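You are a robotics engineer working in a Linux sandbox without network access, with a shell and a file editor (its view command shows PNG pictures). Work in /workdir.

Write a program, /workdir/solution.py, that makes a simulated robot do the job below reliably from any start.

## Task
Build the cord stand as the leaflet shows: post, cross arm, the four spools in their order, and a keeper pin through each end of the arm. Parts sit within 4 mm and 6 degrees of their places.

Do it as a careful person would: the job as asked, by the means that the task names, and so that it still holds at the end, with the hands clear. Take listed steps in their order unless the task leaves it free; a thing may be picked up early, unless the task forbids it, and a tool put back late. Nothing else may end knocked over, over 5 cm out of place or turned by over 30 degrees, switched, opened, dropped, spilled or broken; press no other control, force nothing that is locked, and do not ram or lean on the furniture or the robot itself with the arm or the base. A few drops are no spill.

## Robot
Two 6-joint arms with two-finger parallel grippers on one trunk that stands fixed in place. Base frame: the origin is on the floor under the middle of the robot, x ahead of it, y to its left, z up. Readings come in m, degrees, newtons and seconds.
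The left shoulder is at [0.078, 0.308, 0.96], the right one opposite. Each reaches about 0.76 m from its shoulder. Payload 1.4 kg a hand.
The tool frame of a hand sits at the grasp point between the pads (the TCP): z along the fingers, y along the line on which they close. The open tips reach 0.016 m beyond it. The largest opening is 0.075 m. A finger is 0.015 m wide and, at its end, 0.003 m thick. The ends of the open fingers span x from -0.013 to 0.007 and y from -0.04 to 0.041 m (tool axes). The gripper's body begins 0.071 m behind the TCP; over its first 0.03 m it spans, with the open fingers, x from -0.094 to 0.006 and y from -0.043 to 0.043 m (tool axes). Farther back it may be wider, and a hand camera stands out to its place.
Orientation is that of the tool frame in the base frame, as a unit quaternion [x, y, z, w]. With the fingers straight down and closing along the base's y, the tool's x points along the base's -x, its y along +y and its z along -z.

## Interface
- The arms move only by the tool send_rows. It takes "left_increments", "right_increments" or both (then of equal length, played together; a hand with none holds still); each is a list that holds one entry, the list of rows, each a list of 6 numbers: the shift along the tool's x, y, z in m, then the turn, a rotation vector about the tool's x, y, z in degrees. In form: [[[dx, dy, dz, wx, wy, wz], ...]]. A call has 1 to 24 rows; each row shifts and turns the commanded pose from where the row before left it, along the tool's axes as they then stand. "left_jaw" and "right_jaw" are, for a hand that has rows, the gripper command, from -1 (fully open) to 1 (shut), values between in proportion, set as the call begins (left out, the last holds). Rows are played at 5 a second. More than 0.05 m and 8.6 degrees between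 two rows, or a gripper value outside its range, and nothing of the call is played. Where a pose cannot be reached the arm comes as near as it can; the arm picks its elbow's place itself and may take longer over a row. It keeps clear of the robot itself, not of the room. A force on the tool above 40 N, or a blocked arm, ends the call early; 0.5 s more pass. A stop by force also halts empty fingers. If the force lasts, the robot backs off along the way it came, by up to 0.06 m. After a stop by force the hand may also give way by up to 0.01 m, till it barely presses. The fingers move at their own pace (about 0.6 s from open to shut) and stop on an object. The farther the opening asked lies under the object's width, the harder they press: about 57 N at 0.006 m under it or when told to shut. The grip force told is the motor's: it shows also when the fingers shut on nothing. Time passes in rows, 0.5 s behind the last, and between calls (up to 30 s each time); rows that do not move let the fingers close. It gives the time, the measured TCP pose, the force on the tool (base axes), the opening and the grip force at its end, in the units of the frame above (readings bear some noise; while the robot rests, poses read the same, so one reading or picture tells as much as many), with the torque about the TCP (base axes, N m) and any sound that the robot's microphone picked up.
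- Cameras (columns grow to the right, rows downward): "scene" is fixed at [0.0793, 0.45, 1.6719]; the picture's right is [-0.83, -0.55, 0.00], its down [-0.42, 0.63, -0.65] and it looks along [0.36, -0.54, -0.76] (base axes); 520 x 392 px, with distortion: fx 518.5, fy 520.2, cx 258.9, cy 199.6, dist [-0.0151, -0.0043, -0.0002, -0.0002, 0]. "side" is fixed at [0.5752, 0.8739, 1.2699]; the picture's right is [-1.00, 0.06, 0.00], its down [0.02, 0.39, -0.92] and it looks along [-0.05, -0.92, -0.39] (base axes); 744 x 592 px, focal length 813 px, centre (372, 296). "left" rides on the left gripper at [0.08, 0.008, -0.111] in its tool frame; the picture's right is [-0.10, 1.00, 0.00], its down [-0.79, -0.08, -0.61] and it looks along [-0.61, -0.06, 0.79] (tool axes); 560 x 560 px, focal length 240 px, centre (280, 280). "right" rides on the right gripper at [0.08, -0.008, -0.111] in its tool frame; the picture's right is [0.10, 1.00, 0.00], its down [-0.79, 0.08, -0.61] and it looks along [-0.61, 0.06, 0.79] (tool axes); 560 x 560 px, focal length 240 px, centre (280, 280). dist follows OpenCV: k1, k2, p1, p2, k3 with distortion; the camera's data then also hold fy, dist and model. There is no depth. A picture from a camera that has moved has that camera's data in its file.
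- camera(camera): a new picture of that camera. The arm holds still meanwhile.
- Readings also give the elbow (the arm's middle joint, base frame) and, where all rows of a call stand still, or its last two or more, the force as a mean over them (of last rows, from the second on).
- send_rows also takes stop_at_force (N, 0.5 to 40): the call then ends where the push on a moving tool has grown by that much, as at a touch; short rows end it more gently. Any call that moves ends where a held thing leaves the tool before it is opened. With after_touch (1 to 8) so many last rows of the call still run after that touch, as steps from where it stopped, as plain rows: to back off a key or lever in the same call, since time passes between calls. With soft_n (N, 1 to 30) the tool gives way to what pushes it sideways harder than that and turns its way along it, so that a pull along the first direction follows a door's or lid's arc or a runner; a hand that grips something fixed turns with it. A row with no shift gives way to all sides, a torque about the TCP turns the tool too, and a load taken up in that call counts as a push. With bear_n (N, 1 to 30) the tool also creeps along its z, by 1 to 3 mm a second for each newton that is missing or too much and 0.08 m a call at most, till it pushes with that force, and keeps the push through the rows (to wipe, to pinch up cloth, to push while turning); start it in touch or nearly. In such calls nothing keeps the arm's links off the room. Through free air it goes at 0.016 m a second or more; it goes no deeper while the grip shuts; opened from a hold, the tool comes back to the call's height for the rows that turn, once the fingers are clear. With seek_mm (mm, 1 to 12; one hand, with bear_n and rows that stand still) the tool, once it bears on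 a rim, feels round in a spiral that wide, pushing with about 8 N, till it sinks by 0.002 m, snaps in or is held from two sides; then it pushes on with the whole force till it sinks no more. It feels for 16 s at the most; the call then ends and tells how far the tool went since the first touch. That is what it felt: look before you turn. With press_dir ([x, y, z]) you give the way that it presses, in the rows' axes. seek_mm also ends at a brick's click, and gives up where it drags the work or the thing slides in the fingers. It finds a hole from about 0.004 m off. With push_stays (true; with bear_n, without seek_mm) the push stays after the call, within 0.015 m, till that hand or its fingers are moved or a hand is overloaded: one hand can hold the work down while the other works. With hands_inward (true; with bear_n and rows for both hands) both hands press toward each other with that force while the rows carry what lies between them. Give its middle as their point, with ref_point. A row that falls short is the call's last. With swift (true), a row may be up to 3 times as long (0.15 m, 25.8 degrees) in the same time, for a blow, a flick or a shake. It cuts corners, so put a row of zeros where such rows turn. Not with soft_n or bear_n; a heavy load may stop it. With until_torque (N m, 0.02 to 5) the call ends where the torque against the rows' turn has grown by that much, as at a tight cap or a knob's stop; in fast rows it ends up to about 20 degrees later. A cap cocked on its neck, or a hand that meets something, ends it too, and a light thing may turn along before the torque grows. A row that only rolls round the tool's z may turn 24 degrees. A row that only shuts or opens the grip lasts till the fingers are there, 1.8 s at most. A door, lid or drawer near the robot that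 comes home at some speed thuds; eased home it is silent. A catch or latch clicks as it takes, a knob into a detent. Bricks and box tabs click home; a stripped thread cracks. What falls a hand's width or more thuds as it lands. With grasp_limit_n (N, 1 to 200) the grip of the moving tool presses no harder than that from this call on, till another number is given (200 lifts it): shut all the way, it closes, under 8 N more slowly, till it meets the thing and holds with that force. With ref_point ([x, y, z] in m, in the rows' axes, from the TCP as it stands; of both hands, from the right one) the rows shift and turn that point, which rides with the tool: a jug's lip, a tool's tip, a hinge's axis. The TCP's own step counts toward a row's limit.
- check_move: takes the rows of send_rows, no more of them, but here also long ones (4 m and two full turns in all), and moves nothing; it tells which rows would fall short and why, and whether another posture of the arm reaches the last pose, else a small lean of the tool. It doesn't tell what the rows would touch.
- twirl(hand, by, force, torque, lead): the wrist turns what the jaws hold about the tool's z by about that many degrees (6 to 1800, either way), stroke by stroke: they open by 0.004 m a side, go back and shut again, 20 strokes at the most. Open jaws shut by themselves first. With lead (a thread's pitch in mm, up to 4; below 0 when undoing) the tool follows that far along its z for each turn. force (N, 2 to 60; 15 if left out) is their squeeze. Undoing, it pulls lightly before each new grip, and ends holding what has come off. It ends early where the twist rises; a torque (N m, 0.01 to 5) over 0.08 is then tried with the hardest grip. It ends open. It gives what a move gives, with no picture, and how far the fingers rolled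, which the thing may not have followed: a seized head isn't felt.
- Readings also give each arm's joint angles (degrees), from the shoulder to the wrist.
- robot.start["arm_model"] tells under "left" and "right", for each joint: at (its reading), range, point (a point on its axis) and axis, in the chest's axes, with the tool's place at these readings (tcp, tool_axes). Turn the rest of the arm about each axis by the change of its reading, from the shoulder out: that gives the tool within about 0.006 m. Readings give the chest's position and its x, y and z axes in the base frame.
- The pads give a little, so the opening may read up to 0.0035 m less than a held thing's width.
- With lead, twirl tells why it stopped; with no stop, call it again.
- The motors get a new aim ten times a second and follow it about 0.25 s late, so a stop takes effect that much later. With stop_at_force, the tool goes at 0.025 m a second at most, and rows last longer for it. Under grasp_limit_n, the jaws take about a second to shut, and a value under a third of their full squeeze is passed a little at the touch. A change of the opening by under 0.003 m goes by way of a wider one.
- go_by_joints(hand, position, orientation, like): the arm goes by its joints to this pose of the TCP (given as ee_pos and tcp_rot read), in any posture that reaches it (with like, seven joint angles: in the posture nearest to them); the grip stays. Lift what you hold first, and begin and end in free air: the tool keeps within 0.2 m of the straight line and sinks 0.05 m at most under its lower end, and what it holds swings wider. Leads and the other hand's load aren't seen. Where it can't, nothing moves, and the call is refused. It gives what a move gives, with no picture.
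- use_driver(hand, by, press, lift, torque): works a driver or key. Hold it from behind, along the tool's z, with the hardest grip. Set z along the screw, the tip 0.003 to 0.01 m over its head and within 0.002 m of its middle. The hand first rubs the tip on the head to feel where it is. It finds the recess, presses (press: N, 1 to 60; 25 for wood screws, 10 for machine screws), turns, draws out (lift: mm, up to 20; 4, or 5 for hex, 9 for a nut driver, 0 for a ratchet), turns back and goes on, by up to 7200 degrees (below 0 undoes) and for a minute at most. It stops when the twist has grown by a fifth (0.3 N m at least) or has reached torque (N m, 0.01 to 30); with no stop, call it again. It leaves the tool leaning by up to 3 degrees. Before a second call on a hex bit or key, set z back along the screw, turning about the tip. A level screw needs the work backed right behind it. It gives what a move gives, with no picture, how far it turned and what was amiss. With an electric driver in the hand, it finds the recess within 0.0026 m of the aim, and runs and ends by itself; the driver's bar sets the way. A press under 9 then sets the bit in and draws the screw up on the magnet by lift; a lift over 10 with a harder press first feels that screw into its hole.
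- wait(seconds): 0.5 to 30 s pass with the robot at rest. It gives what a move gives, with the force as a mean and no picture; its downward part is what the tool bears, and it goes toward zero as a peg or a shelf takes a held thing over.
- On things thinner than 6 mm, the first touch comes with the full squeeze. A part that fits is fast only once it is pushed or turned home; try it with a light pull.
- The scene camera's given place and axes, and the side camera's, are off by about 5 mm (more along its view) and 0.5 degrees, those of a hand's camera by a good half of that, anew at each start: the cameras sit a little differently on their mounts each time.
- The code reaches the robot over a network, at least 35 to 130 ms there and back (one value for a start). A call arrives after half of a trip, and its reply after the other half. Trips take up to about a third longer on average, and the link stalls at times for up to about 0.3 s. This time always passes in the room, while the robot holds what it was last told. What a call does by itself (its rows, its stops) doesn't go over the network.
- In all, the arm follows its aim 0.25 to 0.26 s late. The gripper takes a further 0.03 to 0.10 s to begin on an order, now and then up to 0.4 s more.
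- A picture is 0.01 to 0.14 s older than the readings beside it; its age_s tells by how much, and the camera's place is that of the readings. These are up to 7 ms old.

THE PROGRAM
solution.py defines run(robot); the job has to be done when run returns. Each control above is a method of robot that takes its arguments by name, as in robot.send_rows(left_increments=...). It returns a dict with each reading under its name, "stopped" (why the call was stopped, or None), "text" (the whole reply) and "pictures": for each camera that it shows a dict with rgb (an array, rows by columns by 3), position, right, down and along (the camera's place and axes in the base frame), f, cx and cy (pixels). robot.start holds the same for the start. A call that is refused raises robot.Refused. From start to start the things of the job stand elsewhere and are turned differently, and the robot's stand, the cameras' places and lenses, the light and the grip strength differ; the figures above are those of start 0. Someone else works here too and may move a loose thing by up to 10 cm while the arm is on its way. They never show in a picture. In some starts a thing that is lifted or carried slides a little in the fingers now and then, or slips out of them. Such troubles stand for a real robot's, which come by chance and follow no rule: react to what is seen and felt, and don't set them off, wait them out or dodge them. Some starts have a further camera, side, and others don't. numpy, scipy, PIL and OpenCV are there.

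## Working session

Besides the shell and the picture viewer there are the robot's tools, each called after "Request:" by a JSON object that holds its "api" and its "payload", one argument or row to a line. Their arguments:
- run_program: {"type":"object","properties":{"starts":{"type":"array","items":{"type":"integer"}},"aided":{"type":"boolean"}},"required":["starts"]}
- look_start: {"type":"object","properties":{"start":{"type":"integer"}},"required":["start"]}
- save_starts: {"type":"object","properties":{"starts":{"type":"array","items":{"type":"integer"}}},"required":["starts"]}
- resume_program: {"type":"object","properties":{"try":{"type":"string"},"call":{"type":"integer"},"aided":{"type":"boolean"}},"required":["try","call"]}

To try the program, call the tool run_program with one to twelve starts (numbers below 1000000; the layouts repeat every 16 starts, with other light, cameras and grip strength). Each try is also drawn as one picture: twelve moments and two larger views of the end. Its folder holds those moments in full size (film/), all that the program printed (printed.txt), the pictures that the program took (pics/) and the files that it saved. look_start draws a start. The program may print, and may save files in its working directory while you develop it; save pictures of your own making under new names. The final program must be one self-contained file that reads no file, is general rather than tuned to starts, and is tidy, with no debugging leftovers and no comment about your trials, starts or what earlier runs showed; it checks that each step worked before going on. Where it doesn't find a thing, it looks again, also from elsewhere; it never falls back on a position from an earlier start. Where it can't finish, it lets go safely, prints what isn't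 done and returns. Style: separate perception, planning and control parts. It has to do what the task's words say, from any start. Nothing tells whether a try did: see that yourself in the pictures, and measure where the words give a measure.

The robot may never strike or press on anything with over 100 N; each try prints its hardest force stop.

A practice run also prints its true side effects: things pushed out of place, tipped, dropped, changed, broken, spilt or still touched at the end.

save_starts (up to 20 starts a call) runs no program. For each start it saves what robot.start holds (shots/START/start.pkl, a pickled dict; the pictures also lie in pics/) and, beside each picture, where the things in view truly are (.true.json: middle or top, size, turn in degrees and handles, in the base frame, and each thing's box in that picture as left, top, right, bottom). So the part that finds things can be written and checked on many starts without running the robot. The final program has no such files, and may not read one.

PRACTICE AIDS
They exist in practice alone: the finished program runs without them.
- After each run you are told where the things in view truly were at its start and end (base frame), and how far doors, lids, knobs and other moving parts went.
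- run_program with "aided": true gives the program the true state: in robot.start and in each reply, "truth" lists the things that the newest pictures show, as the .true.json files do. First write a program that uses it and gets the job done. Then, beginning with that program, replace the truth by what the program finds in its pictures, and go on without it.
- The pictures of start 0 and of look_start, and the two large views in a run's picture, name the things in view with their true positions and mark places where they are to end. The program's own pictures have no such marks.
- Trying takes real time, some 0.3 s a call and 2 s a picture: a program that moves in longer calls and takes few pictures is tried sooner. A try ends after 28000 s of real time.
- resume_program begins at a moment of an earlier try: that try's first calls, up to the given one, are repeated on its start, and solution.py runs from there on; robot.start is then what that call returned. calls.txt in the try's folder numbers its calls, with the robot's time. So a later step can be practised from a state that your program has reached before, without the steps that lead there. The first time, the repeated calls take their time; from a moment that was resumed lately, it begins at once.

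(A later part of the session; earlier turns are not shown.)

```bash
cd /workdir && sed -n 1,520p v/final_1.py
```

```text
"""Builds the cord stand: post, cross arm, four spools and two keeper pins.

The file has four parts. Geometry holds the arms' kinematics and the parts' shapes. Perception
fits those shapes to pictures and learns from each picture where the hand truly is. Planning
chooses grasps, resting places and paths. Control drives the soft joints and runs the steps.
"""

import contextlib
import copy
import itertools

import cv2
import numpy as np
from scipy.linalg import block_diag
from scipy.spatial import ConvexHull
from scipy.spatial.transform import Rotation

MM = 1e-3
DEG = np.pi / 180
EX, EY, EZ = np.eye(3)
ORIGIN = np.zeros(3)
POSE_UNITS = np.repeat([MM, DEG], 3)
SIDES = {"left": 1, "right": -1}


class Trouble(Exception):
    """A step did not work; it may be tried again after a new look."""


class Blocked(Trouble):
    """An arm met something and was stopped."""


class Changed(Trouble):
    """Things no longer stand as they did when the step was planned."""


# ============================================================================
# GEOMETRY
# ============================================================================
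# Poses are 4 x 4 matrices. Most helpers also take stacks of them.

def unit(v):
    v = np.asarray(v, float)
    return v / (np.linalg.norm(v, axis=-1, keepdims=True) + 1e-12)


def norm(v):
    return np.linalg.norm(v, axis=-1)


def rot(vector):
    """Rotation matrix of a rotation vector."""
    return Rotation.from_rotvec(vector).as_matrix()


def spin(axis, angle):
    """Rotation matrix about the coordinate axis 0, 1 or 2."""
    angle = np.asarray(angle, float)
    i, j = (axis + 1) % 3, (axis + 2) % 3
    R = np.zeros(angle.shape + (3, 3))
    R[..., axis, axis] = 1
    R[..., i, i] = R[..., j, j] = np.cos(angle)
    R[..., j, i] = np.sin(angle)
    R[..., i, j] = -R[..., j, i]
    return R


def pose(R=np.eye(3), p=ORIGIN):
    R, p = np.asarray(R, float), np.asarray(p, float)
    T = np.zeros(np.broadcast_shapes(R.shape[:-2], p.shape[:-1]) + (4, 4))
    T[..., :3, :3], T[..., :3, 3], T[..., 3, 3] = R, p, 1
    return T


def shift(x=0.0, y=0.0, z=0.0):
    return pose(p=(x, y, z))


def turn(axis, degrees):
    return pose(spin(axis, np.asarray(degrees) * DEG))


def inv(T):
    R = np.swapaxes(T[..., :3, :3], -1, -2)
    return pose(R, -(R @ T[..., :3, 3:])[..., 0])


def apply(T, points):
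    """One point or a list of points, carried by a pose."""
    points = np.asarray(points, float)
    if points.ndim == 1:
        return T[..., :3, :3] @ points + T[..., :3, 3]
    return points @ np.swapaxes(T[..., :3, :3], -1, -2) + T[..., None, :3, 3]


def moved(T, offset):
    """The pose T carried along an offset that is given in the outer frame."""
    return pose(T[..., :3, :3], T[..., :3, 3] + offset)


def nudge(T, x):
    """The pose T shifted by x[:3] and turned by x[3:], both in its own axes."""
    return T @ pose(rot(x[..., 3:]), x[..., :3])


def gap(A, B):
    """The x with nudge(A, x) == B."""
    D = inv(A) @ B
    return np.concatenate([D[..., :3, 3], Rotation.from_matrix(D[..., :3, :3]).as_rotvec()], -1)


def line(A, B, step=8 * MM):
    """Poses from A to B, both included, at most a step or three degrees apart."""
    x = gap(A, B)
    count = int(max(norm(x[:3]) / step, norm(x[3:]) / (3 * DEG))) + 2
    return nudge(A, np.linspace(0, 1, count)[:, None] * x)


def spread(*sigmas):
    """Covariance of a pose from three sigmas in mm and three in degrees, in its own axes."""
    return np.diag((np.array(sigmas, float) * POSE_UNITS) ** 2)


def adjoint(T):
    """Takes a small motion of the frame T, given in its own axes, into the outer frame's."""
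    R = T[:3, :3]
    return np.block([[R, np.cross(T[:3, 3], R.T).T], [np.zeros((3, 3)), R]])


# ----------------------------------------------------------------------------
# Arm kinematics
# ----------------------------------------------------------------------------

REAL_JOINTS = [0, 1, 3, 4, 5, 6]


class Chain:
    """One arm: a swivel, three parallel pitch joints, a wrist yaw and a roll."""

    def __init__(self, start, side):
        model = start["arm_model"][side]
        chest = np.array(start["chest position"], float)
        at = np.array(model["at"])[REAL_JOINTS] * DEG
        point = np.array(model["point"])[REAL_JOINTS] + chest
        axis = np.array(model["axis"])[REAL_JOINTS]
        self.limits = np.array(model["range"])[REAL_JOINTS] * DEG
        self.base = np.r_[point[0, :2], point[1, 2]]
        self.sign = np.ones(6)
        self.sign[0] = np.sign(axis[0, 2])
        plane = spin(2, self.sign[0] * at[0])
        local = (point - self.base) @ plane
        self.shoulder = local[1, 0]
        self.upper = norm(local[2] - local[1])
        fore = local[3] - local[2]
        self.fore = norm(fore)
        self.elbow_offset = np.arctan2(fore[0], fore[2]) - at[1] - at[2]
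        link = plane @ spin(1, at[1:4].sum())
        self.wrist = (point[4] - point[3]) @ link[:, 2]
        self.sign[4] = np.sign(axis[4] @ link[:, 0])
        tool = np.array(model["tool_axes"]).T
        self.sign[5] = np.sign(axis[5] @ tool[:, 2])
        self.tcp = (np.array(model["tcp"]) + chest - point[3] - self.wrist * link[:, 2]) @ tool

    def frames(self, q):
        """Poses of the upper arm, the forearm, the wrist link and the tool; z runs along each."""
        swivel = spin(2, self.sign[0] * q[..., 0])
        upper = pose(swivel @ spin(1, q[..., 1]), self.base + self.shoulder * swivel[..., 0])
        fore = upper @ pose(spin(1, q[..., 2] + self.elbow_offset), self.upper * EZ)
        wrist = fore @ pose(spin(1, q[..., 3] - self.elbow_offset), self.fore * EZ)
        hand = spin(0, self.sign[4] * (q[..., 4] - np.pi / 2)) @ spin(2, self.sign[5] * q[..., 5])
        return upper, fore, wrist, wrist @ pose(hand, self.wrist * EZ + hand @ self.tcp)

    def fk(self, q):
        return self.frames(q)[3]

    def jacobian(self, q, point=ORIGIN):
        """Per joint: the shift of a point, given in the tool frame, and the tool's turn (base axes)."""
        upper, fore, wrist, tool = self.frames(q)
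        centre = apply(wrist, self.wrist * EZ)
        pivots = np.array([self.base, upper[:3, 3], fore[:3, 3], wrist[:3, 3], centre, centre])
        axes = np.array([EZ, upper[:3, 1], upper[:3, 1], upper[:3, 1], wrist[:3, 0], tool[:3, 2]])
        axes *= self.sign[:, None]
        return np.vstack([np.cross(axes, apply(tool, point) - pivots).T, axes.T])

    def ik(self, T):
        """Elbow-up joint angles for a tool pose, limits not checked; NaN beyond reach."""
        R = T[..., :3, :3]
        centre = T[..., :3, 3] - R @ self.tcp - self.base
        swivel = np.arctan2(centre[..., 1], centre[..., 0])
        R = spin(2, -swivel) @ R
        pitch = np.arctan2(R[..., 0, 2], R[..., 2, 2]) % (2 * np.pi)
        dx = norm(centre[..., :2]) - self.shoulder - self.wrist * np.sin(pitch)
        dz = centre[..., 2] - self.wrist * np.cos(pitch)
        c = (dx * dx + dz * dz - self.upper ** 2 - self.fore ** 2) / (2 * self.upper * self.fore)
        bend = np.arccos(np.where(np.abs(c) < 1, c, np.nan))
        lean = np.arctan2(dx, dz) - np.arctan2(self.fore * np.sin(bend), self.upper + self.fore * c)
        elbow = bend - self.elbow_offset
        yaw = -np.arcsin(np.clip(R[..., 1, 2], -1, 1))
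        rest = spin(0, -yaw) @ spin(1, -pitch) @ R
        return np.stack([self.sign[0] * swivel, lean, elbow, pitch - lean - elbow,
                         np.pi / 2 + self.sign[4] * yaw,
                         self.sign[5] * np.arctan2(rest[..., 1, 0], rest[..., 0, 0])], -1)

    def margin(self, q):
        """Angle left to the nearest joint limit, stretched elbow or wrist singularity."""
        left = np.minimum(q - self.limits[:, 0], self.limits[:, 1] - q).min(-1)
        left = np.minimum(left, (q[..., 2] + self.elbow_offset - 15 * DEG) / 2)
        return np.nan_to_num(np.minimum(left, 72 * DEG - np.abs(q[..., 4] - np.pi / 2)), nan=-1.0)

    def weight_torque(self, q):
        """Torque of the arm's own weight about each joint, for links of about a kilogram."""
        upper, fore, wrist, _ = self.frames(q)
        hand = -self.jacobian(q, -0.6 * self.tcp)[2]
        out = spin(2, self.sign[0] * q[0])[:, 0]
        reach = np.array([upper[:3, 3], fore[:3, 3], wrist[:3, 3]]) @ out
        hand[1] += (reach[1] - reach[0]) / 2 + (reach[1] + reach[2]) / 2 - reach[0]
        hand[2] += (reach[2] - reach[1]) / 2
        return 9.81 * hand


# ----------------------------------------------------------------------------
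# Shapes: what things look like and what room they take
# ----------------------------------------------------------------------------

(ANY, TABLE, BOARD, WOOD, PLATE, STEEL, HOLE, YELLOW, HAND,
 RED, BLACK, BLUE, GREEN, RED_CORD, BLACK_CORD, BLUE_CORD, GREEN_CORD) = range(17)
CORD = RED_CORD - RED


class Solid:
    """A convex solid, normals . x <= offsets, of one material."""

    def __init__(self, corners, stuff):
        self.hull = ConvexHull(corners)
        planes = np.unique(self.hull.equations.round(7), axis=0)
        self.normals, self.offsets = planes[:, :3], -planes[:, 3]
        self.low, self.high = corners.min(0), corners.max(0)
        self.centre = (self.low + self.high) / 2
        self.radius = norm(corners - self.centre).max()
        self.stuff = stuff

    def entry(self, origin, rays):
        """How far each unit ray from the origin runs before it enters; inf for a miss."""
        rate = rays @ self.normals.T
        rate[np.abs(rate) < 1e-9] = 1e-9
        t = (self.offsets - self.normals @ origin) / rate
        near = np.where(rate < 0, t, -np.inf).max(1)
        far = np.where(rate < 0, np.inf, t).min(1)
        return np.where((near < far) & (near > 0), near, np.inf)

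    def distance(self, points):
        """A lower bound of the distance to each point, negative inside."""
        return (points @ self.normals.T - self.offsets).max(1)

    def scatter(self, area_each, random):
        """Points strewn evenly over the surface, and their normals."""
        triangles = self.hull.points[self.hull.simplices]
        areas = np.cumsum(norm(np.cross(triangles[:, 1] - triangles[:, 0], triangles[:, 2] - triangles[:, 0]))) / 2
        face = np.searchsorted(areas, np.arange(area_each / 2, areas[-1], area_each))
        shares = random.dirichlet(np.ones(3), len(face))
        return np.einsum("ij,ijk->ik", shares, triangles[face]), self.hull.equations[face, :3]


def outline(hx, hy, r=0.0):
    """Corners of a rounded rectangle, counter-clockwise."""
    n = 12 if r >= min(hx, hy) - 1e-9 else (4 if r > 0 else 0)
    corners = np.array([(sx * (hx - r) + r * np.cos(a), sy * (hy - r) + r * np.sin(a))
                        for k, (sx, sy) in enumerate(((1, 1), (-1, 1), (-1, -1), (1, -1)))
                        for a in (k + np.linspace(0, 1, n + 1)) * np.pi / 2])
    return corners[norm(corners - np.roll(corners, 1, 0)) > 1e-9]


def at_height(ring, z):
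    return np.c_[ring, np.full(len(ring), z)]


class Shape:
    """The solids of one rigid thing, with samples of its edges and its skin. Builders take mm."""

    def __init__(self, spacing):
        self.spacing = spacing
        self.solids = []
        self._edges = []

    def _edge(self, a, b, face1, face2, out, stuff, kind):
        n = max(1, round(norm(b - a) / self.spacing))
        for t in (np.arange(n) + 0.5) / n:
            self._edges.append(np.r_[(a + t * (b - a)) * MM, unit(b - a), face1, face2, out,
                                     norm(b - a) / n * MM, stuff, kind])

    def loft(self, low, high, stuff, rims=(0, 1), sharp_top=False, dark_side=False, edges=True):
        """The solid between two rings. A sharp top rim shows even where both its faces do."""
        every = 3 if len(low) >= 48 else 1
        self.solids.append(Solid(np.vstack([low[::every], high[::every]]) * MM, stuff))
        if not edges:
            return
        up = unit(np.cross(low[1] - low[0], low[2] - low[1]))
        sides = unit(np.cross(np.roll(low, -1, 0) - low, high - low))
        for i, side in enumerate(sides):
            j = (i + 1) % len(low)
            if 0 in rims:
                self._edge(low[i], low[j], side, -up, side - up, HOLE if dark_side else stuff, 0)
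            if 1 in rims:
                self._edge(high[i], high[j], side, up, side + up, stuff, sharp_top)
            if not sharp_top:
                self._edge(low[i], high[i], sides[i - 1], side, sides[i - 1] + side, stuff, 0)

    def prism(self, centre, hx, hy, z0, z1, stuff, r=0.0, taper=1.0, axes=np.eye(3), **more):
        ring = outline(hx, hy, r)
        self.loft(at_height(ring, z0) @ axes.T + centre, at_height(ring * taper, z1) @ axes.T + centre,
                  stuff, **more)

    def cylinder(self, centre, radius, z0, z1, stuff, **more):
        self.prism(centre, radius, radius, z0, z1, stuff, r=radius, **more)

    def mark(self, points, normals, stuff):
        """A closed outline on a surface, such as the mouth of a hole."""
        normals = np.broadcast_to(normals, points.shape)
        for normal, a, b in zip(normals, points, np.roll(points, -1, 0)):
            self._edge(a, b, normal, normal, unit((a + b) / 2 - points.mean(0)), stuff, 2)

    def flat_mark(self, centre, half, r, normal, stuff):
        self.mark(at_height(outline(half, half, r)[::2 if r else 1], 0) + centre, normal, stuff)

    def done(self, grain=None):
        """Finish the shape; with a grain (mm), also sample its skin that finely."""
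        s = np.array(self._edges).reshape(-1, 18)
        self.points, self.tangents, self.face1, self.face2, self.out = (s[:, i:i + 3] for i in range(0, 15, 3))
        self.lengths, self.stuff = s[:, 15], s[:, 16].astype(int)
        self.sharp, self.marked = s[:, 17] > 0, s[:, 17] > 1
        self.corners = np.vstack([solid.hull.points for solid in self.solids])
        self.low, self.high = self.corners.min(0), self.corners.max(0)
        self.centre = (self.low + self.high) / 2
        self.radius = norm(self.corners - self.centre).max()
        if grain:
            self._sample_skin(grain * MM)
        return self

    def _sample_skin(self, grain):
        random, area_each, rows = np.random.default_rng(0), grain ** 2 / 16, []
        for solid in self.solids:
            points, normals = solid.scatter(area_each, random)
            bare = self.distance(points + 0.2 * MM * normals) > 0
            rows.append(np.c_[points, normals, np.full(len(points), solid.stuff)][bare])
        rows = np.vstack(rows)
        cells = np.c_[np.floor(rows[:, :3] / grain), np.round(rows[:, 3:])]
        _, first, cell, count = np.unique(cells, axis=0, return_index=True, return_inverse=True, return_counts=True)
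        mean = np.stack([np.bincount(cell.ravel(), column) for column in rows.T], 1) / count[:, None]
        self.skin, self.skin_normals = mean[:, :3], unit(mean[:, 3:6])
        self.skin_stuff, self.skin_area = rows[first, 6].astype(int), count * area_each
        extra = np.vstack([self.points, self.skin])
        thinned = np.unique(np.floor(extra / grain), axis=0, return_index=True)[1]
        self.probes = np.vstack([np.unique(self.corners.round(6), axis=0), extra[thinned]])

    def distance(self, points, limit=0.05, floor_ease=1.0):
        """A lower bound of each point's distance, up to a limit. Floors count so many times as far."""
        least = np.full(len(points), limit)
        near = np.flatnonzero(((points > self.low - limit) & (points < self.high + limit)).all(1))
        points = points[near]
        for solid in self.solids if len(near) else ():
            boxed = norm(np.maximum(np.maximum(solid.low - points, points - solid.high), 0))
            some = np.flatnonzero(boxed < least[near])
            if len(some):
                exact = solid.distance(points[some])
                exact = np.where(boxed[some] > 0, np.maximum(exact, boxed[some]), exact)
                exact *= floor_ease if solid.stuff in (TABLE, BOARD, PLATE) else 1
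                least[near[some]] = np.minimum(least[near[some]], exact)
        return least


ALONG_X = np.column_stack([EY, EZ, EX])
AGAINST_X = np.column_stack([EZ, EY, -EX])
AGAINST_Z = np.diag([1.0, -1.0, -1.0])

# Measures of the kit in mm. The board's frame lies on its top, the foot's under its plate.
BOARD_HALF, BOARD_THICK, BOARD_TO_WALL = (120, 340), 9, 660
FOOT_ON_BOARD, HOLDER_ON_BOARD = (-40, 0, 0), (-75, -150, 0)
PLATE_TOP, FOOT_TOP = 8, 36
POST_HALF, POST_SHOULDER, POST_TOP = 11, 104, 124
HUB_HALF, HUB_TOP, ROD_HEIGHT, ROD_RADIUS, ROD_END, PIN_HOLE = 17, 38, 27.5, 6, 124, 111
SPOOL_HALF, FLANGE_RADIUS, CORD_RADIUS = 20, 24, 22
HEAD_HALF, HEAD_RADIUS, SHAFT_RADIUS, PIN_TIP = 7.5, 6.4, 1.85, 30.5


def table_shape():
    shape = Shape(10)
    shape.prism(np.array([150, 0, 0]), 500, 900, -40, -BOARD_THICK, TABLE, edges=False)
    return shape.done()


def wall_shape():
    """The wall at the table's right end."""
    shape = Shape(10)
    shape.prism((-BOARD_TO_WALL - 200) * EY, 1000, 200, -700, 1000, ANY, edges=False)
    return shape.done()


def board_shape():
    """The work board with its cradle strips, its pin block and the post's holder."""
    shape = Shape(4)
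    shape.prism(ORIGIN, *BOARD_HALF, -BOARD_THICK, 0, BOARD, rims=(1,), sharp_top=True)
    for x, y, side in itertools.product((-60.1, 50.2), (190.3, 275.3), (-14.55, 14.55)):
        shape.prism(np.array([x + side, y, 0]), 2.85, 21.9, 0, 3, WOOD)
    shape.prism(np.array([-75.1, -252.7, 0]), 13, 44.5, 0, 24, WOOD)
    for y in (-225.2, -280.2):
        shape.flat_mark([-75.1, y, 24], 2.9, 2.9, EZ, HOLE)
    shape.prism(np.array(HOLDER_ON_BOARD), 22, 22, 0, 16, WOOD, r=3)
    return shape.done()


def foot_shape():
    shape = Shape(3)
    shape.prism(ORIGIN, 59.7, 84.6, 0, PLATE_TOP - 0.4, PLATE, dark_side=True)
    shape.prism(ORIGIN, 30, 30, PLATE_TOP - 0.4, FOOT_TOP + 0.3, WOOD, r=3.7)
    shape.flat_mark([0, 0, FOOT_TOP + 0.3], 11.15, 0, EZ, HOLE)
    for x, y in itertools.product((-21.05, 21.05), repeat=2):
        shape.flat_mark([x, y, FOOT_TOP], 3.9, 3.9, EZ, STEEL)
    return shape.done(10)


def post_shape():
    """The frame lies in the middle of the lower end."""
    shape = Shape(2)
    shape.prism(ORIGIN, POST_HALF, POST_HALF, 0, POST_SHOULDER + 0.3, WOOD, r=1.2)
    shape.prism(ORIGIN, 7, 7, POST_SHOULDER + 0.3, POST_TOP - 3, WOOD)
    shape.prism(ORIGIN, 7, 7, POST_TOP - 3, POST_TOP, WOOD, taper=0.76)
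    return shape.done(7)


def arm_shape():
    """The frame lies in the mouth of the hub's socket, with x along the rod."""
    shape = Shape(2)
    shape.prism(ORIGIN, HUB_HALF - 0.2, HUB_HALF - 0.3, 0, HUB_TOP + 0.5, WOOD)
    shape.flat_mark(ORIGIN, 7.3, 0, -EZ, HOLE)
    centre = ROD_HEIGHT * EZ
    around = np.arange(16) * np.pi / 8
    x, y = 2.25 * np.cos(around), 2.25 * np.sin(around)
    z = np.sqrt(ROD_RADIUS ** 2 - y * y)
    for end, axes in ((1, ALONG_X), (-1, AGAINST_X)):
        shape.cylinder(centre, ROD_RADIUS, 0, ROD_END - 4.8, STEEL, axes=axes)
        shape.cylinder(centre, ROD_RADIUS, ROD_END - 4.8, ROD_END, STEEL, axes=axes, taper=0.59)
        for up in (1, -1):
            shape.mark(np.c_[x + end * PIN_HOLE, y, up * z] + centre, unit(np.c_[0 * x, y, up * z]), HOLE)
    return shape.done(7)


def spool_shape(colour):
    """The frame lies in the middle, with z along the bore."""
    shape = Shape(2.5)
    shape.cylinder(ORIGIN, CORD_RADIUS, 3 - SPOOL_HALF, SPOOL_HALF - 3, colour + CORD)
    for end, axes in ((1, np.eye(3)), (-1, AGAINST_Z)):
        shape.cylinder(ORIGIN, FLANGE_RADIUS, SPOOL_HALF - 3, SPOOL_HALF, colour, axes=axes)
        shape.flat_mark([0, 0, end * SPOOL_HALF], 7.1, 7.1, end * EZ, HOLE)
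    return shape.done(8)


def pin_shape():
    """The frame lies in the middle of the head, and the shaft runs along -z."""
    shape = Shape(1.5)
    shape.cylinder(ORIGIN, HEAD_RADIUS, 1 - HEAD_HALF, HEAD_HALF - 1, YELLOW)
    for axes in (np.eye(3), AGAINST_Z):
        shape.cylinder(ORIGIN, HEAD_RADIUS, HEAD_HALF - 1, HEAD_HALF, YELLOW, axes=axes, taper=0.84)
    shape.cylinder(ORIGIN, SHAFT_RADIUS, HEAD_HALF, PIN_TIP - 3.8, STEEL, axes=AGAINST_Z)
    shape.cylinder(ORIGIN, SHAFT_RADIUS, PIN_TIP - 3.8, PIN_TIP, STEEL, axes=AGAINST_Z, taper=0.42)
    return shape.done(3.5)


# Cross-sections of a finger in the tool frame: z, back x, front x, thickness.
FINGER = ((-70, -62, 16.7, 15.7), (-53.5, -49.9, 9.5, 20.7), (-13.1, -26.3, 7.1, 6.7), (14.6, -6.3, 6.0, 2.6))


def finger_shape(side, sections=FINGER):
    """The frame is the tool's, shifted along y into the pad's face."""
    shape = Shape(2)
    rings = [np.array([(front, thick * (side > 0), z), (back, thick * (side > 0), z),
                       (back, -thick * (side < 0), z), (front, -thick * (side < 0), z)])
             for z, back, front, thick in sections]
    for k in range(len(rings) - 1):
        shape.loft(rings[k], rings[k + 1], HAND, rims=(1,) * (k == len(rings) - 2))
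    return shape.done(7)


def block_shape(*boxes, berth=0, more=()):
    """A piece of the robot: boxes (x from, to, half y, z from, to), grown by a berth, and more solids."""
    shape = Shape(10)
    shape.solids += more
    for x0, x1, hy, z0, z1 in boxes:
        shape.prism((x0 + x1) / 2 * EX, (x1 - x0) / 2 + berth, hy + berth, z0 - berth, z1 + berth, HAND, edges=False)
    return shape.done(None if berth else 22)


PALM_BOXES = ((-94, 16, 48, -101, -67), (-78, -10, 34, -200, -101))
MOUNTS = {"left": pose(rot(np.array([-28.42, -31.32, 91.75]) * DEG), (0.080, 0.008, -0.1117)),
          "right": pose(rot(np.array([-30.6, -27.7, 81.1]) * DEG), (0.080, -0.008, -0.1117))}
CAMERA_STALK = (-10, 76, 8, -135, -112)
CAMERA_CASE = np.array(list(itertools.product((-10, 10), (-10, 10), (-21, 0)))) * MM
LINK_BOXES = ([(-40, 40, 45, -40, 300)],
              [(-90, 38, 40, -35, 70), (-78, 14, 38, 70, 165), (-48, 32, 42, 165, 284)],
              [(-30, 33, 40, -30, 35), (-88, 33, 36, 35, 108)])
FINGER_SHAPES = {side: finger_shape(side) for side in (1, -1)}
PALM = block_shape(*PALM_BOXES)
CAMERA = block_shape(CAMERA_STALK, more=[Solid(np.vstack([apply(T, CAMERA_CASE) for T in MOUNTS.values()]), HAND)])
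LINKS = [block_shape(*boxes) for boxes in LINK_BOXES]
# The room that one arm leaves around the links and the hand of the other.
BERTHS = [block_shape(*boxes, berth=28) for boxes in LINK_BOXES]
BERTHS.append(block_shape(*PALM_BOXES, CAMERA_STALK, (66, 98, 20, -132, -100), (-35, 0, 30, -67, -5), berth=22))


# ============================================================================
# PERCEPTION
# ============================================================================
# A pixel's tone is its log brightness, its log red over green and its log blue over green.
# Per material: the usual tone, its spread, and the correlation of the last two.

TONES = {
    TABLE: ((5.17, 0.07, -0.24), (0.24, 0.025, 0.035), -0.3),
    BOARD: ((4.84, -0.22, 0.13), (0.24, 0.035, 0.035), -0.5),
    WOOD: ((4.83, 0.19, -0.37), (0.38, 0.056, 0.077), -0.8),
    PLATE: ((4.45, -0.04, 0.00), (0.25, 0.027, 0.030), -0.2),
```

```bash
cd /workdir && sed -n 520,1000p v/final_1.py
```

```text
    PLATE: ((4.45, -0.04, 0.00), (0.25, 0.027, 0.030), -0.2),
    STEEL: ((4.95, -0.03, -0.04), (0.35, 0.036, 0.053), -0.7),
    HOLE: ((3.30, 0.10, -0.10), (0.45, 0.300, 0.300), 0.0),
    YELLOW: ((4.87, 0.14, -1.02), (0.30, 0.050, 0.210), -0.6),
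    HAND: ((4.00, -0.01, -0.06), (0.50, 0.055, 0.075), -0.6),
    RED: ((4.11, 1.08, -0.12), (0.30, 0.120, 0.060), -0.3),
    BLACK: ((3.80, -0.01, -0.03), (0.31, 0.042, 0.058), -0.6),
    BLUE: ((4.28, -0.48, 0.61), (0.32, 0.085, 0.080), -0.7),
    GREEN: ((4.12, -0.76, -0.64), (0.30, 0.110, 0.090), 0.4),
    RED_CORD: ((5.00, 0.45, -0.07), (0.30, 0.110, 0.032), -0.4),
    BLACK_CORD: ((4.78, -0.02, -0.04), (0.38, 0.025, 0.033), -0.3),
    BLUE_CORD: ((5.06, -0.22, 0.29), (0.30, 0.050, 0.055), -0.6),
    GREEN_CORD: ((5.00, -0.36, -0.30), (0.28, 0.070, 0.060), 0.7),
}


def usual_tone(stuff):
    return np.array(TONES[stuff][0], np.float32)


def colour_odds(tones, stuff, shaded=False):
    """Log odds that pixels show this material and not just anything; in shade, colours may be darker."""
    if stuff == ANY:
        return np.zeros(tones.shape[:-1], np.float32)
    _, sigmas, rho = TONES[stuff]
    light, red, blue = np.moveaxis((tones - usual_tone(stuff)) / np.float32(sigmas), -1, 0)
    if shaded and norm(usual_tone(stuff)[1:]) > 0.2:
        light = np.maximum(light, 0.45 * light)
    off = light ** 2 + red ** 2 + (blue - rho * red) ** 2 / (1 - rho ** 2)
    peak = float(0.05 / np.prod(sigmas) / np.sqrt(1 - rho ** 2))
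    return np.log(peak * (1 + off / 4) ** -3.5 + 0.03)


# ----------------------------------------------------------------------------
# Fitting shapes to pictures
# ----------------------------------------------------------------------------

class Node:
    """A rigid frame placed relative to a parent, with the covariance of that placement."""

    def __init__(self, T, parent=None, shape=None, cov=None):
        self.T, self.parent, self.shape, self.cov = T, parent, shape, cov

    def world(self):
        return self.T if self.parent is None else self.parent.world() @ self.T

    def chain(self):
        return [self] + ([] if self.parent is None else self.parent.chain())

    def hang_on(self, parent):
        """Change the parent and stay in place."""
        T = self.world()
        self.parent, self.T = parent, T if parent is None else inv(parent.world()) @ T


def cast(things, origin, rays):
    """Distance, material and index of the thing that each unit ray meets first."""
    depth = np.full(len(rays), np.inf)
    stuff = np.full(len(rays), ANY)
    owner = np.full(len(rays), -1)
    for index, thing in enumerate(things):
        T = thing.world()
        eye = apply(inv(T), origin)
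        to = apply(T, thing.shape.centre) - origin
        near = np.flatnonzero(to @ to - (rays @ to) ** 2 < thing.shape.radius ** 2)
        local = rays[near] @ T[:3, :3]
        for solid in thing.shape.solids if len(near) else ():
            to = solid.centre - eye
            some = np.flatnonzero(to @ to - (local @ to) ** 2 < solid.radius ** 2)
            if len(some):
                t = solid.entry(eye, local[some])
                nearer = t < depth[near[some]]
                hit = near[some[nearer]]
                depth[hit], stuff[hit], owner[hit] = t[nearer], solid.stuff, index
    return depth, stuff, owner


def sample(image, pixels):
    """Bilinear samples of an image at a 2-d array of pixels."""
    pixels = pixels.astype(np.float32)
    return cv2.remap(image, pixels[..., 0], pixels[..., 1], cv2.INTER_LINEAR, borderMode=cv2.BORDER_REPLICATE)


class View:
    """A picture, the node that carries its camera, and the robot's pieces as they then stood."""

    COARSE = 3

    def __init__(self, picture, eye, robot):
        self.eye, self.robot = eye, robot
        self.f = picture["f"]
        self.centre = np.array([picture["cx"], picture["cy"]]) - 0.5
        rgb = picture["rgb"].astype(np.float32)
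        if "dist" in picture:
            lens = np.array([[self.f, 0, self.centre[0]], [0, picture["fy"], self.centre[1]], [0, 0, 1]])
            square = lens.copy()
            square[1, 1] = self.f
            maps = cv2.initUndistortRectifyMap(lens, np.array(picture["dist"], float), None, square,
                                               rgb.shape[1::-1], cv2.CV_32FC1)
            rgb = cv2.remap(rgb, *maps, cv2.INTER_LINEAR, borderMode=cv2.BORDER_REPLICATE)
        self.rgb = rgb
        self.size = np.array(rgb.shape[1::-1])
        log = np.log(cv2.GaussianBlur(rgb, (0, 0), 0.6) + 10)
        self.tones = np.dstack([log.mean(2), log[..., 0] - log[..., 1], log[..., 2] - log[..., 1]])

    def project(self, points):
        """Pixels and depths of world points."""
        T = self.eye.world()
        local = (points - T[:3, 3]) @ T[:3, :3]
        return self.centre + self.f * local[..., :2] / np.maximum(local[..., 2:], 1e-3), local[..., 2]

    def rays(self, pixels):
        """The camera's place and the unit rays through pixels, in the world."""
        T = self.eye.world()
        flat = (pixels - self.centre) / self.f
        return T[:3, 3], unit(np.concatenate([flat, np.ones_like(flat[..., :1])], -1) @ T[:3, :3].T)

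    def inside(self, pixels, border=3):
        return ((pixels >= border) & (pixels <= self.size - 1 - border)).all(-1)

    def expect(self, things):
        """Per pixel: how far off the nearest of these things and of the robot is, and its material."""
        step = self.COARSE
        grid = np.dstack(np.meshgrid(*[np.arange(step // 2, n + step, step) for n in self.size]))
        depth, stuff, _ = cast(things + self.robot, *self.rays(grid.reshape(-1, 2)))
        return [a.reshape(grid.shape[:2]).repeat(step, 0).repeat(step, 1)[:self.size[1], :self.size[0]]
                for a in (depth, stuff)]

    def balance(self, stuff):
        """Take the light's colour and strength out, by where the table and the board are expected."""
        casts, counts = [], []
        for known in (TABLE, BOARD):
            tones = self.tones[::4, ::4][stuff[::4, ::4] == known]
            own, other = (norm((tones - usual_tone(k))[:, 1:]) for k in (known, TABLE + BOARD - known))
            tones = tones[(own < other) & (own < 0.33)]
            if len(tones) > 30:
                casts.append(np.median(tones, 0) - usual_tone(known))
                counts.append(min(len(tones), 600))
        if casts:
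            self.tones -= np.average(casts, 0, counts).astype(np.float32)


class Edges:
    """The edge samples of one thing that a view should show, and where it does show them."""

    def __init__(self, view, thing, scene):
        self.view, self.thing = view, thing
        shape, T = thing.shape, thing.world()
        origin = view.eye.world()[:3, 3]
        sight = unit(apply(inv(T), origin) - shape.points)
        facing1, facing2 = (sight * shape.face1).sum(1), (sight * shape.face2).sum(1)
        keep = ((facing1 > 0) != (facing2 > 0)) | (shape.sharp & (facing1 > 0) & (facing2 > 0))
        keep &= ~shape.marked | (facing1 > 0.25)
        index = np.flatnonzero(keep)
        pixels, depth = view.project(apply(T, shape.points[index]))
        seen = view.inside(pixels) & (depth > 0.03)
        index, pixels = index[seen], pixels[seen]
        points = shape.points[index]
        along = view.project(apply(T, points + 1e-4 * shape.tangents[index]))[0] - pixels
        outward = view.project(apply(T, points + 1e-4 * shape.out[index]))[0] - pixels
        span = norm(along) * shape.lengths[index] / 1e-4
        normals = unit(along[:, ::-1] * [1, -1])
        normals *= np.where((normals * outward).sum(1) < 0, -1, 1)[:, None]
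        rays = view.rays(np.vstack([pixels, pixels - 1.2 * normals, pixels + 2.5 * normals]))[1]
        reach, stuff, owner = (a.reshape(3, -1) for a in cast(scene + view.robot, origin, rays))
        distance = norm(apply(T, points) - origin)
        own, marked = shape.stuff[index], shape.marked[index]
        good = (reach[0] > distance - 1.5 * MM) & (marked | (stuff[2] != own))
        good &= marked | (reach[2] > distance - 4 * MM) & (reach[1] > distance - 20 * MM)
        good &= ~marked | (owner[2] == owner[0]) | (reach[2] > distance)
        self.index, self.points, self.normals = index[good], points[good], normals[good]
        self.inner, self.outer = own[good], stuff[2][good]
        self.weights = np.minimum(span[good], 8) / 8
        self.found = pixels[good]
        self.trust = np.zeros(len(self.index))

    def residuals(self):
        pixels = self.view.project(apply(self.thing.world(), self.points))[0]
        return ((self.found - pixels) * self.normals).sum(1)

    def jacobian(self, free):
        """Motion of the samples across their edges, in pixels per nudge of each free node."""
        eye = self.view.eye.world()
        points = apply(self.thing.world(), self.points)
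        local = apply(inv(eye), points)
        z = local[:, 2:]
        pull = np.c_[self.normals, -(self.normals * local[:, :2]).sum(1, keepdims=True) / z]
        pull = (self.view.f / z * pull) @ eye[:3, :3].T
        J = np.zeros((len(points), 6 * len(free)))
        for i, node in enumerate(free):
            sign = (node in self.thing.chain()) - (node in self.view.eye.chain())
            if sign:
                T = node.world()
                J[:, 6 * i:6 * i + 3] = sign * pull @ T[:3, :3]
                J[:, 6 * i + 3:6 * i + 6] = sign * np.cross(points - T[:3, 3], pull) @ T[:3, :3]
        return J

    def search(self, sigmas):
        """Look across each edge, about as far as its place is uncertain, for the colour step."""
        if not len(self.points):
            return
        view, rows = self.view, np.arange(len(self.points))
        pixels = view.project(apply(self.thing.world(), self.points))[0]
        reach = int(np.clip(2.5 * np.percentile(sigmas, 90), 3, 24)) + 3
        steps = np.arange(-2 * reach, 2 * reach + 1) / 2
        lines = pixels[:, None] + steps[:, None] * self.normals[:, None]
        side = self.normals[:, None, ::-1] * [1, -1]
        colour = (sample(view.rgb, lines - side) + sample(view.rgb, lines) + sample(view.rgb, lines + side)) / 3
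        slope = np.zeros(colour.shape[:2])
        slope[:, 2:-2] = norm(colour[:, 4:] - colour[:, :-4] + colour[:, 3:-1] - colour[:, 1:-3])
        contrast = slope / (colour.mean(2) + 40)
        tones, match = sample(view.tones, lines), np.zeros_like(slope)
        for stuff in np.union1d(self.inner, self.outer):
            sign = (self.inner == stuff).astype(int) - (self.outer == stuff)
            some = np.flatnonzero(sign)
            match[some] += sign[some, None] * colour_odds(tones[some], stuff, shaded=True)
        dark = (self.inner == HOLE) | (self.inner == HAND)
        match[dark] = 8 * (tones[dark, :, :1].mean(1) - tones[dark, :, 0])
        match = np.tanh(match / 3)
        step = np.zeros_like(slope)
        step[:, 5:-5] = (match[:, :-10] + match[:, 2:-8] - match[:, 8:-2] - match[:, 10:]) / 4
        peak = np.zeros(slope.shape, bool)
        peak[:, 5:-5] = (slope[:, 5:-5] >= slope[:, 4:-6]) & (slope[:, 5:-5] > slope[:, 6:-4])
        # Bare metal mirrors its surroundings, so there a plain contrast counts too.
        inner, outer = self.inner[:, None], self.outer[:, None]
        merit = np.where((inner == STEEL) | (outer == STEEL), 0.4 + 0.6 * step, 0.05 + step)
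        merit = np.where(np.isin(inner, (STEEL, YELLOW)) & (outer == ANY), 0.4 + 0.6 * np.maximum(step, 0), merit)
        merit = np.clip(merit, 0, 1) * np.clip(contrast / 0.3, 0, 1)
        score = peak * merit * np.exp(-0.5 * (steps / (1.0 + 1.5 * sigmas[:, None])) ** 2)
        best = np.clip(score.argmax(1), 1, len(steps) - 2)
        before, at, after = slope[rows, best - 1], slope[rows, best], slope[rows, best + 1]
        offset = steps[best] + np.clip(0.25 * (after - before) / (2 * at - before - after + 1e-6), -0.25, 0.25)
        self.found = pixels + offset[:, None] * self.normals
        self.trust = np.where(score[rows, best] > 0.01, merit[rows, best], 0) * view.inside(self.found, 1)

    def tally(self):
        """The length of outline that was found in its place, and that which should have been."""
        found = (np.abs(self.residuals()) < 1.0) & (self.trust > 0.2)
        faint = np.isin(self.inner, (BLACK, HOLE)) & np.isin(self.outer, (ANY, BLACK, HAND, PLATE))
        faint |= (self.inner == STEEL) & np.isin(self.outer, (HAND, PLATE, BLACK, BLACK_CORD))
        return 8 * self.weights @ found, 8 * self.weights @ np.where(faint & ~found, 0.3, 1)


def support(sets, *things):
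    """Share of the things' expected outline that was found in its place, and its length in pixels."""
    found, total = np.sum([(0, 1e-9)] + [edges.tally() for edges in sets if edges.thing in things], 0)
    return found / total, total


EDGE_NOISE = 0.6


def fit(views, things, scene, free, rounds=5, head_start=None):
    """Move the free nodes until the things' outlines meet the views; the nodes' covariances are priors.

    head_start is a better guess for the first node, with its covariance. Returns the edges as
    last matched, and the covariance of each free node after the fit.
    """
    means = [node.T.copy() for node in free]
    prior = block_diag(*[np.linalg.inv(node.cov) for node in free])
    doubt = block_diag(*[node.cov for node in free])
    if head_start is not None:
        free[0].T = head_start[0]
        doubt[:6, :6] = np.linalg.inv(prior[:6, :6] + np.linalg.inv(head_start[1]))
    sets, information = [], prior
    for _ in range(rounds):
        sets = [Edges(view, thing, scene) for view in views for thing in things]
        J = np.vstack([edges.jacobian(free) for edges in sets])
        sigmas = np.sqrt(((J @ doubt) * J).sum(1))
        for edges, part in zip(sets, np.split(sigmas, np.cumsum([len(e.points) for e in sets])[:-1])):
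            edges.search(part)
        weights = np.concatenate([edges.weights * edges.trust for edges in sets]) / EDGE_NOISE ** 2
        for scale in (1.0, 0.5, 0.25, 0.12):
            residuals = np.concatenate([edges.residuals() for edges in sets])
            w = weights / (1 + (residuals / (0.5 + scale * sigmas)) ** 2) ** 2
            information = prior + J.T @ (J * w[:, None])
            back = np.concatenate([gap(node.T, mean) for node, mean in zip(free, means)])
            x = np.linalg.solve(information, J.T @ (w * residuals) + prior @ back)
            for node, part in zip(free, x.reshape(-1, 6)):
                node.T = nudge(node.T, part)
        doubt = 0.2 * doubt + np.linalg.inv(information)
    after = np.linalg.inv(information)
    return sets, [after[6 * i:6 * i + 6, 6 * i:6 * i + 6] for i in range(len(free))]


def climb(score, mean, cov, rounds=6, count=200):
    """Random search that narrows down on the best-scoring vector; returns it and its score."""
    random, best = np.random.default_rng(1), mean
    for _ in range(rounds):
        trials = np.vstack([best, random.multivariate_normal(mean, cov, count, method="eigh")])
        scores = score(trials)
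        elite = trials[np.argsort(-scores)[:count // 10]]
        best, mean, cov = elite[0], elite.mean(0), 0.15 * cov + np.cov(elite.T)
    return best, scores.max()


# ----------------------------------------------------------------------------
# What is known: the robot's own body, and the things on the table
# ----------------------------------------------------------------------------

class Calibration:
    """A Kalman filter for the difference between an arm's motors and its true joints and tool."""

    BASE, TIP, OFFSET, SAG, PLAY, LOCAL = (slice(k, k + 6) for k in range(0, 36, 6))
    LOCAL_SIGMA = np.array([0.06, 0.06, 0.08, 0.14, 0.12, 0.12]) * DEG

    def __init__(self, chain):
        self.chain = chain
        self.x = np.zeros(36)
        self.x[self.PLAY] = -0.12 * DEG
        self.P = block_diag(spread(12, 12, 12, 0.4, 0.5, 0.5), spread(0.7, 0.7, 0.7, 0.3, 0.3, 0.3),
                            np.diag((np.array([1.0, 1.0, 1.0, 3.0, 3.0, 2.5]) * DEG) ** 2),
                            np.diag((np.array([0.01, 0.1, 0.15, 0.7, 0.8, 0.5]) * DEG) ** 2),
                            np.eye(6) * (0.1 * DEG) ** 2, np.diag(self.LOCAL_SIGMA ** 2))

    def bend(self, torque, slack):
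        """True joint angles less motor angles."""
        x = self.x
        return x[self.OFFSET] + x[self.SAG] * torque + x[self.PLAY] * slack + x[self.LOCAL]

    def base(self):
        return nudge(pose(p=self.chain.base), self.x[self.BASE]) @ pose(p=-self.chain.base)

    def frames(self, q):
        """True poses of the links and the tool at true joint angles."""
        base = self.base()
        *links, tool = (base @ T for T in self.chain.frames(q))
        return [*links, nudge(tool, self.x[self.TIP])]

    def fk(self, q):
        return self.frames(q)[3]

    def ik(self, T):
        return self.chain.ik(inv(self.base()) @ T @ inv(nudge(np.eye(4), self.x[self.TIP])))

    def margin(self, q):
        return np.minimum(self.chain.margin(q), self.chain.margin(q - self.x[self.OFFSET]))

    def sensitivity(self, q, torque, slack):
        """The tool's motion, in its own axes, per unit of each unknown."""
        tool = self.chain.fk(q)
        joints = block_diag(tool[:3, :3].T, tool[:3, :3].T) @ self.chain.jacobian(q)
        return np.hstack([adjoint(inv(tool) @ pose(p=self.chain.base)), np.eye(6),
                          joints, joints * torque, joints * slack, joints])

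    def travel(self, angle):
        """What was learned only for the last posture fades as the joints move away from it."""
        keep = np.ones(36)
        keep[self.LOCAL] = np.exp(-angle / (25 * DEG))
        self.x *= keep
        self.P *= np.outer(keep, keep)
        self.P[self.LOCAL, self.LOCAL] += np.diag((1 - keep[self.LOCAL] ** 2) * self.LOCAL_SIGMA ** 2)

    def absorb(self, H, before, after, change):
        """Take in a fit that moved the tool by change and shrank its covariance from before to after."""
        gain = self.P @ H.T @ np.linalg.inv(before)
        self.x += gain @ change
        self.P -= gain @ (before - after) @ gain.T


class Body:
    """One arm as it truly stands: joints, tool, fingers, camera and what it holds."""

    READING_NOISE = spread(0.15, 0.15, 0.15, 0.04, 0.04, 0.04)
    GEAR_PLAY = 0.15 * DEG

    def __init__(self, start, side):
        self.side = side
        self.chain = Chain(start, side)
        self.model = Calibration(self.chain)
        self.mount, self.mount_cov = MOUNTS[side], spread(2, 2, 3.5, 0.25, 0.25, 0.25)
        self.mount_pictures, self.held = 0, None
        self.motors, self.slack = None, np.zeros(6)
        self.read(start)

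    def read(self, reply):
        """Take in a reading; the TCP's place refines the rounded joint angles."""
        motors = np.array(reply[self.side + "_joint angles"])[REAL_JOINTS] * DEG
        J = self.chain.jacobian(motors)[:3]
        miss = np.array(reply[self.side + "_ee_pos"]) - self.chain.fk(motors)[:3, 3]
        motors += J.T @ np.linalg.solve(J @ J.T + 0.12 ** 2 * np.eye(3), miss)
        if self.motors is not None:
            change = motors - self.motors
            self.slack = np.clip(self.slack + change * (np.abs(change) > 0.11 * DEG) / self.GEAR_PLAY, -1, 1)
            self.model.travel(np.maximum(np.abs(change) - 0.11 * DEG, 0).sum())
        self.motors, self.opening = motors, reply[self.side + "_grip_width"]
        self.force = np.array(reply[self.side + "_wrist_force"])
        self.place()

    def load_torque(self, q):
        """Torque of the held part's weight about each joint."""
        if self.held is None:
            return np.zeros(6)
        return -9.81 * self.held.kind.mass * self.chain.jacobian(q, apply(self.held.T, self.held.shape.centre))[2]

    def torque(self, q):
        return self.chain.weight_torque(q) + self.load_torque(q)

    def place(self):
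        """Make new nodes for the present posture; earlier views keep the old ones."""
        torque = self.torque(self.motors)
        self.q = self.motors + self.model.bend(torque, self.slack)
        self.H = self.model.sensitivity(self.q, torque, self.slack)
        *links, tool = self.model.frames(self.q)
        self.tool = Node(tool, cov=self.H @ self.model.P @ self.H.T + self.READING_NOISE)
        self.eye = Node(self.mount, self.tool, cov=self.mount_cov)
        self.fingers = [Node(shift(y=k * self.opening / 2), self.tool, FINGER_SHAPES[k]) for k in (1, -1)]
        self.links = [Node(T, None, shape) for T, shape in zip(links, LINKS)]
        self.palm, self.camera = Node(np.eye(4), self.tool, PALM), Node(np.eye(4), self.tool, CAMERA)
        if self.held is not None:
            self.held.parent = self.tool

    def pieces(self):
        return self.fingers + self.links + [self.palm, self.camera]

    def berth(self, q):
        """The room that the other arm must leave to this one in a posture."""
        return [Node(T, None, shape) for T, shape in zip(self.model.frames(q), BERTHS)]


class Rest:
    """A way in which a part can lie, and the patch by which it then shows from above."""

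    def __init__(self, R, anchor, sway, height, length, width, stuffs):
        self.T = pose(R) @ pose(p=-np.array(anchor) * MM)
        self.sway = np.array(sway) * DEG
        self.height, self.length, self.width, self.stuffs = height * MM, length * MM, width * MM, stuffs


class Kind:
    """A sort of part: its shape, mass, the turns that leave it the same, and the ways it lies.

    The first few of these ways are steady enough to leave the part in on purpose.
    """

    def __init__(self, name, shape, mass, twins, rests, steady=2):
        self.name, self.shape, self.mass, self.twins = name, shape, mass, twins
        self.rests, self.steady = rests, steady
        self.round = len(twins) > 4


class Part(Node):
    """A part of the kit. It is lost (place unknown), loose, held or built into the seat it was brought to."""

    def __init__(self, name, kind):
        super().__init__(np.eye(4), None, kind.shape, None)
        self.name, self.kind, self.state = name, kind, "lost"
        self.seat = None

    def centre(self):
        return apply(self.world(), self.shape.centre)


ON_SIDE = spin(1, np.pi / 2)
AROUND = turn(2, np.arange(0, 360, 10))


def post_kind():
    return Kind("post", post_shape(), 0.04, turn(2, [0, 90, 180, 270]),
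                [Rest(ON_SIDE, (0, 0, 62), (4, 4), 14, 100, 16, [WOOD]),
                 Rest(np.eye(3), (0, 0, 62), (0.3, 0.3), 62, 16, 16, [WOOD])])


def arm_kind():
    rests = [Rest(spin(0, roll * DEG), (0, 0, ROD_HEIGHT), (4, 12), height, 236, 8, [STEEL, WOOD])
             for roll, height in ((0, 26), (90, 17), (180, 11))]
    return Kind("arm", arm_shape(), 0.12, turn(2, [0, 180]), rests)


def spool_kind(colour):
    stuffs = [colour, colour + CORD]
    return Kind("spool", spool_shape(colour), 0.04, np.vstack([AROUND, AROUND @ turn(0, 180)]),
                [Rest(ON_SIDE, ORIGIN, (9, 0.1), 24, 34, 34, stuffs),
                 Rest(np.eye(3), ORIGIN, (5, 5), 20, 34, 34, stuffs)])


def pin_kind():
    return Kind("pin", pin_shape(), 0.005, AROUND,
                [Rest(ON_SIDE, ORIGIN, (5, 0.1), 6.4, 9, 9, [YELLOW]),
                 Rest(np.eye(3), ORIGIN, (1, 1), PIN_TIP, 9, 9, [YELLOW]),
                 Rest(spin(0, np.pi), ORIGIN, (1, 1), HEAD_HALF, 9, 9, [YELLOW])], steady=1)
```

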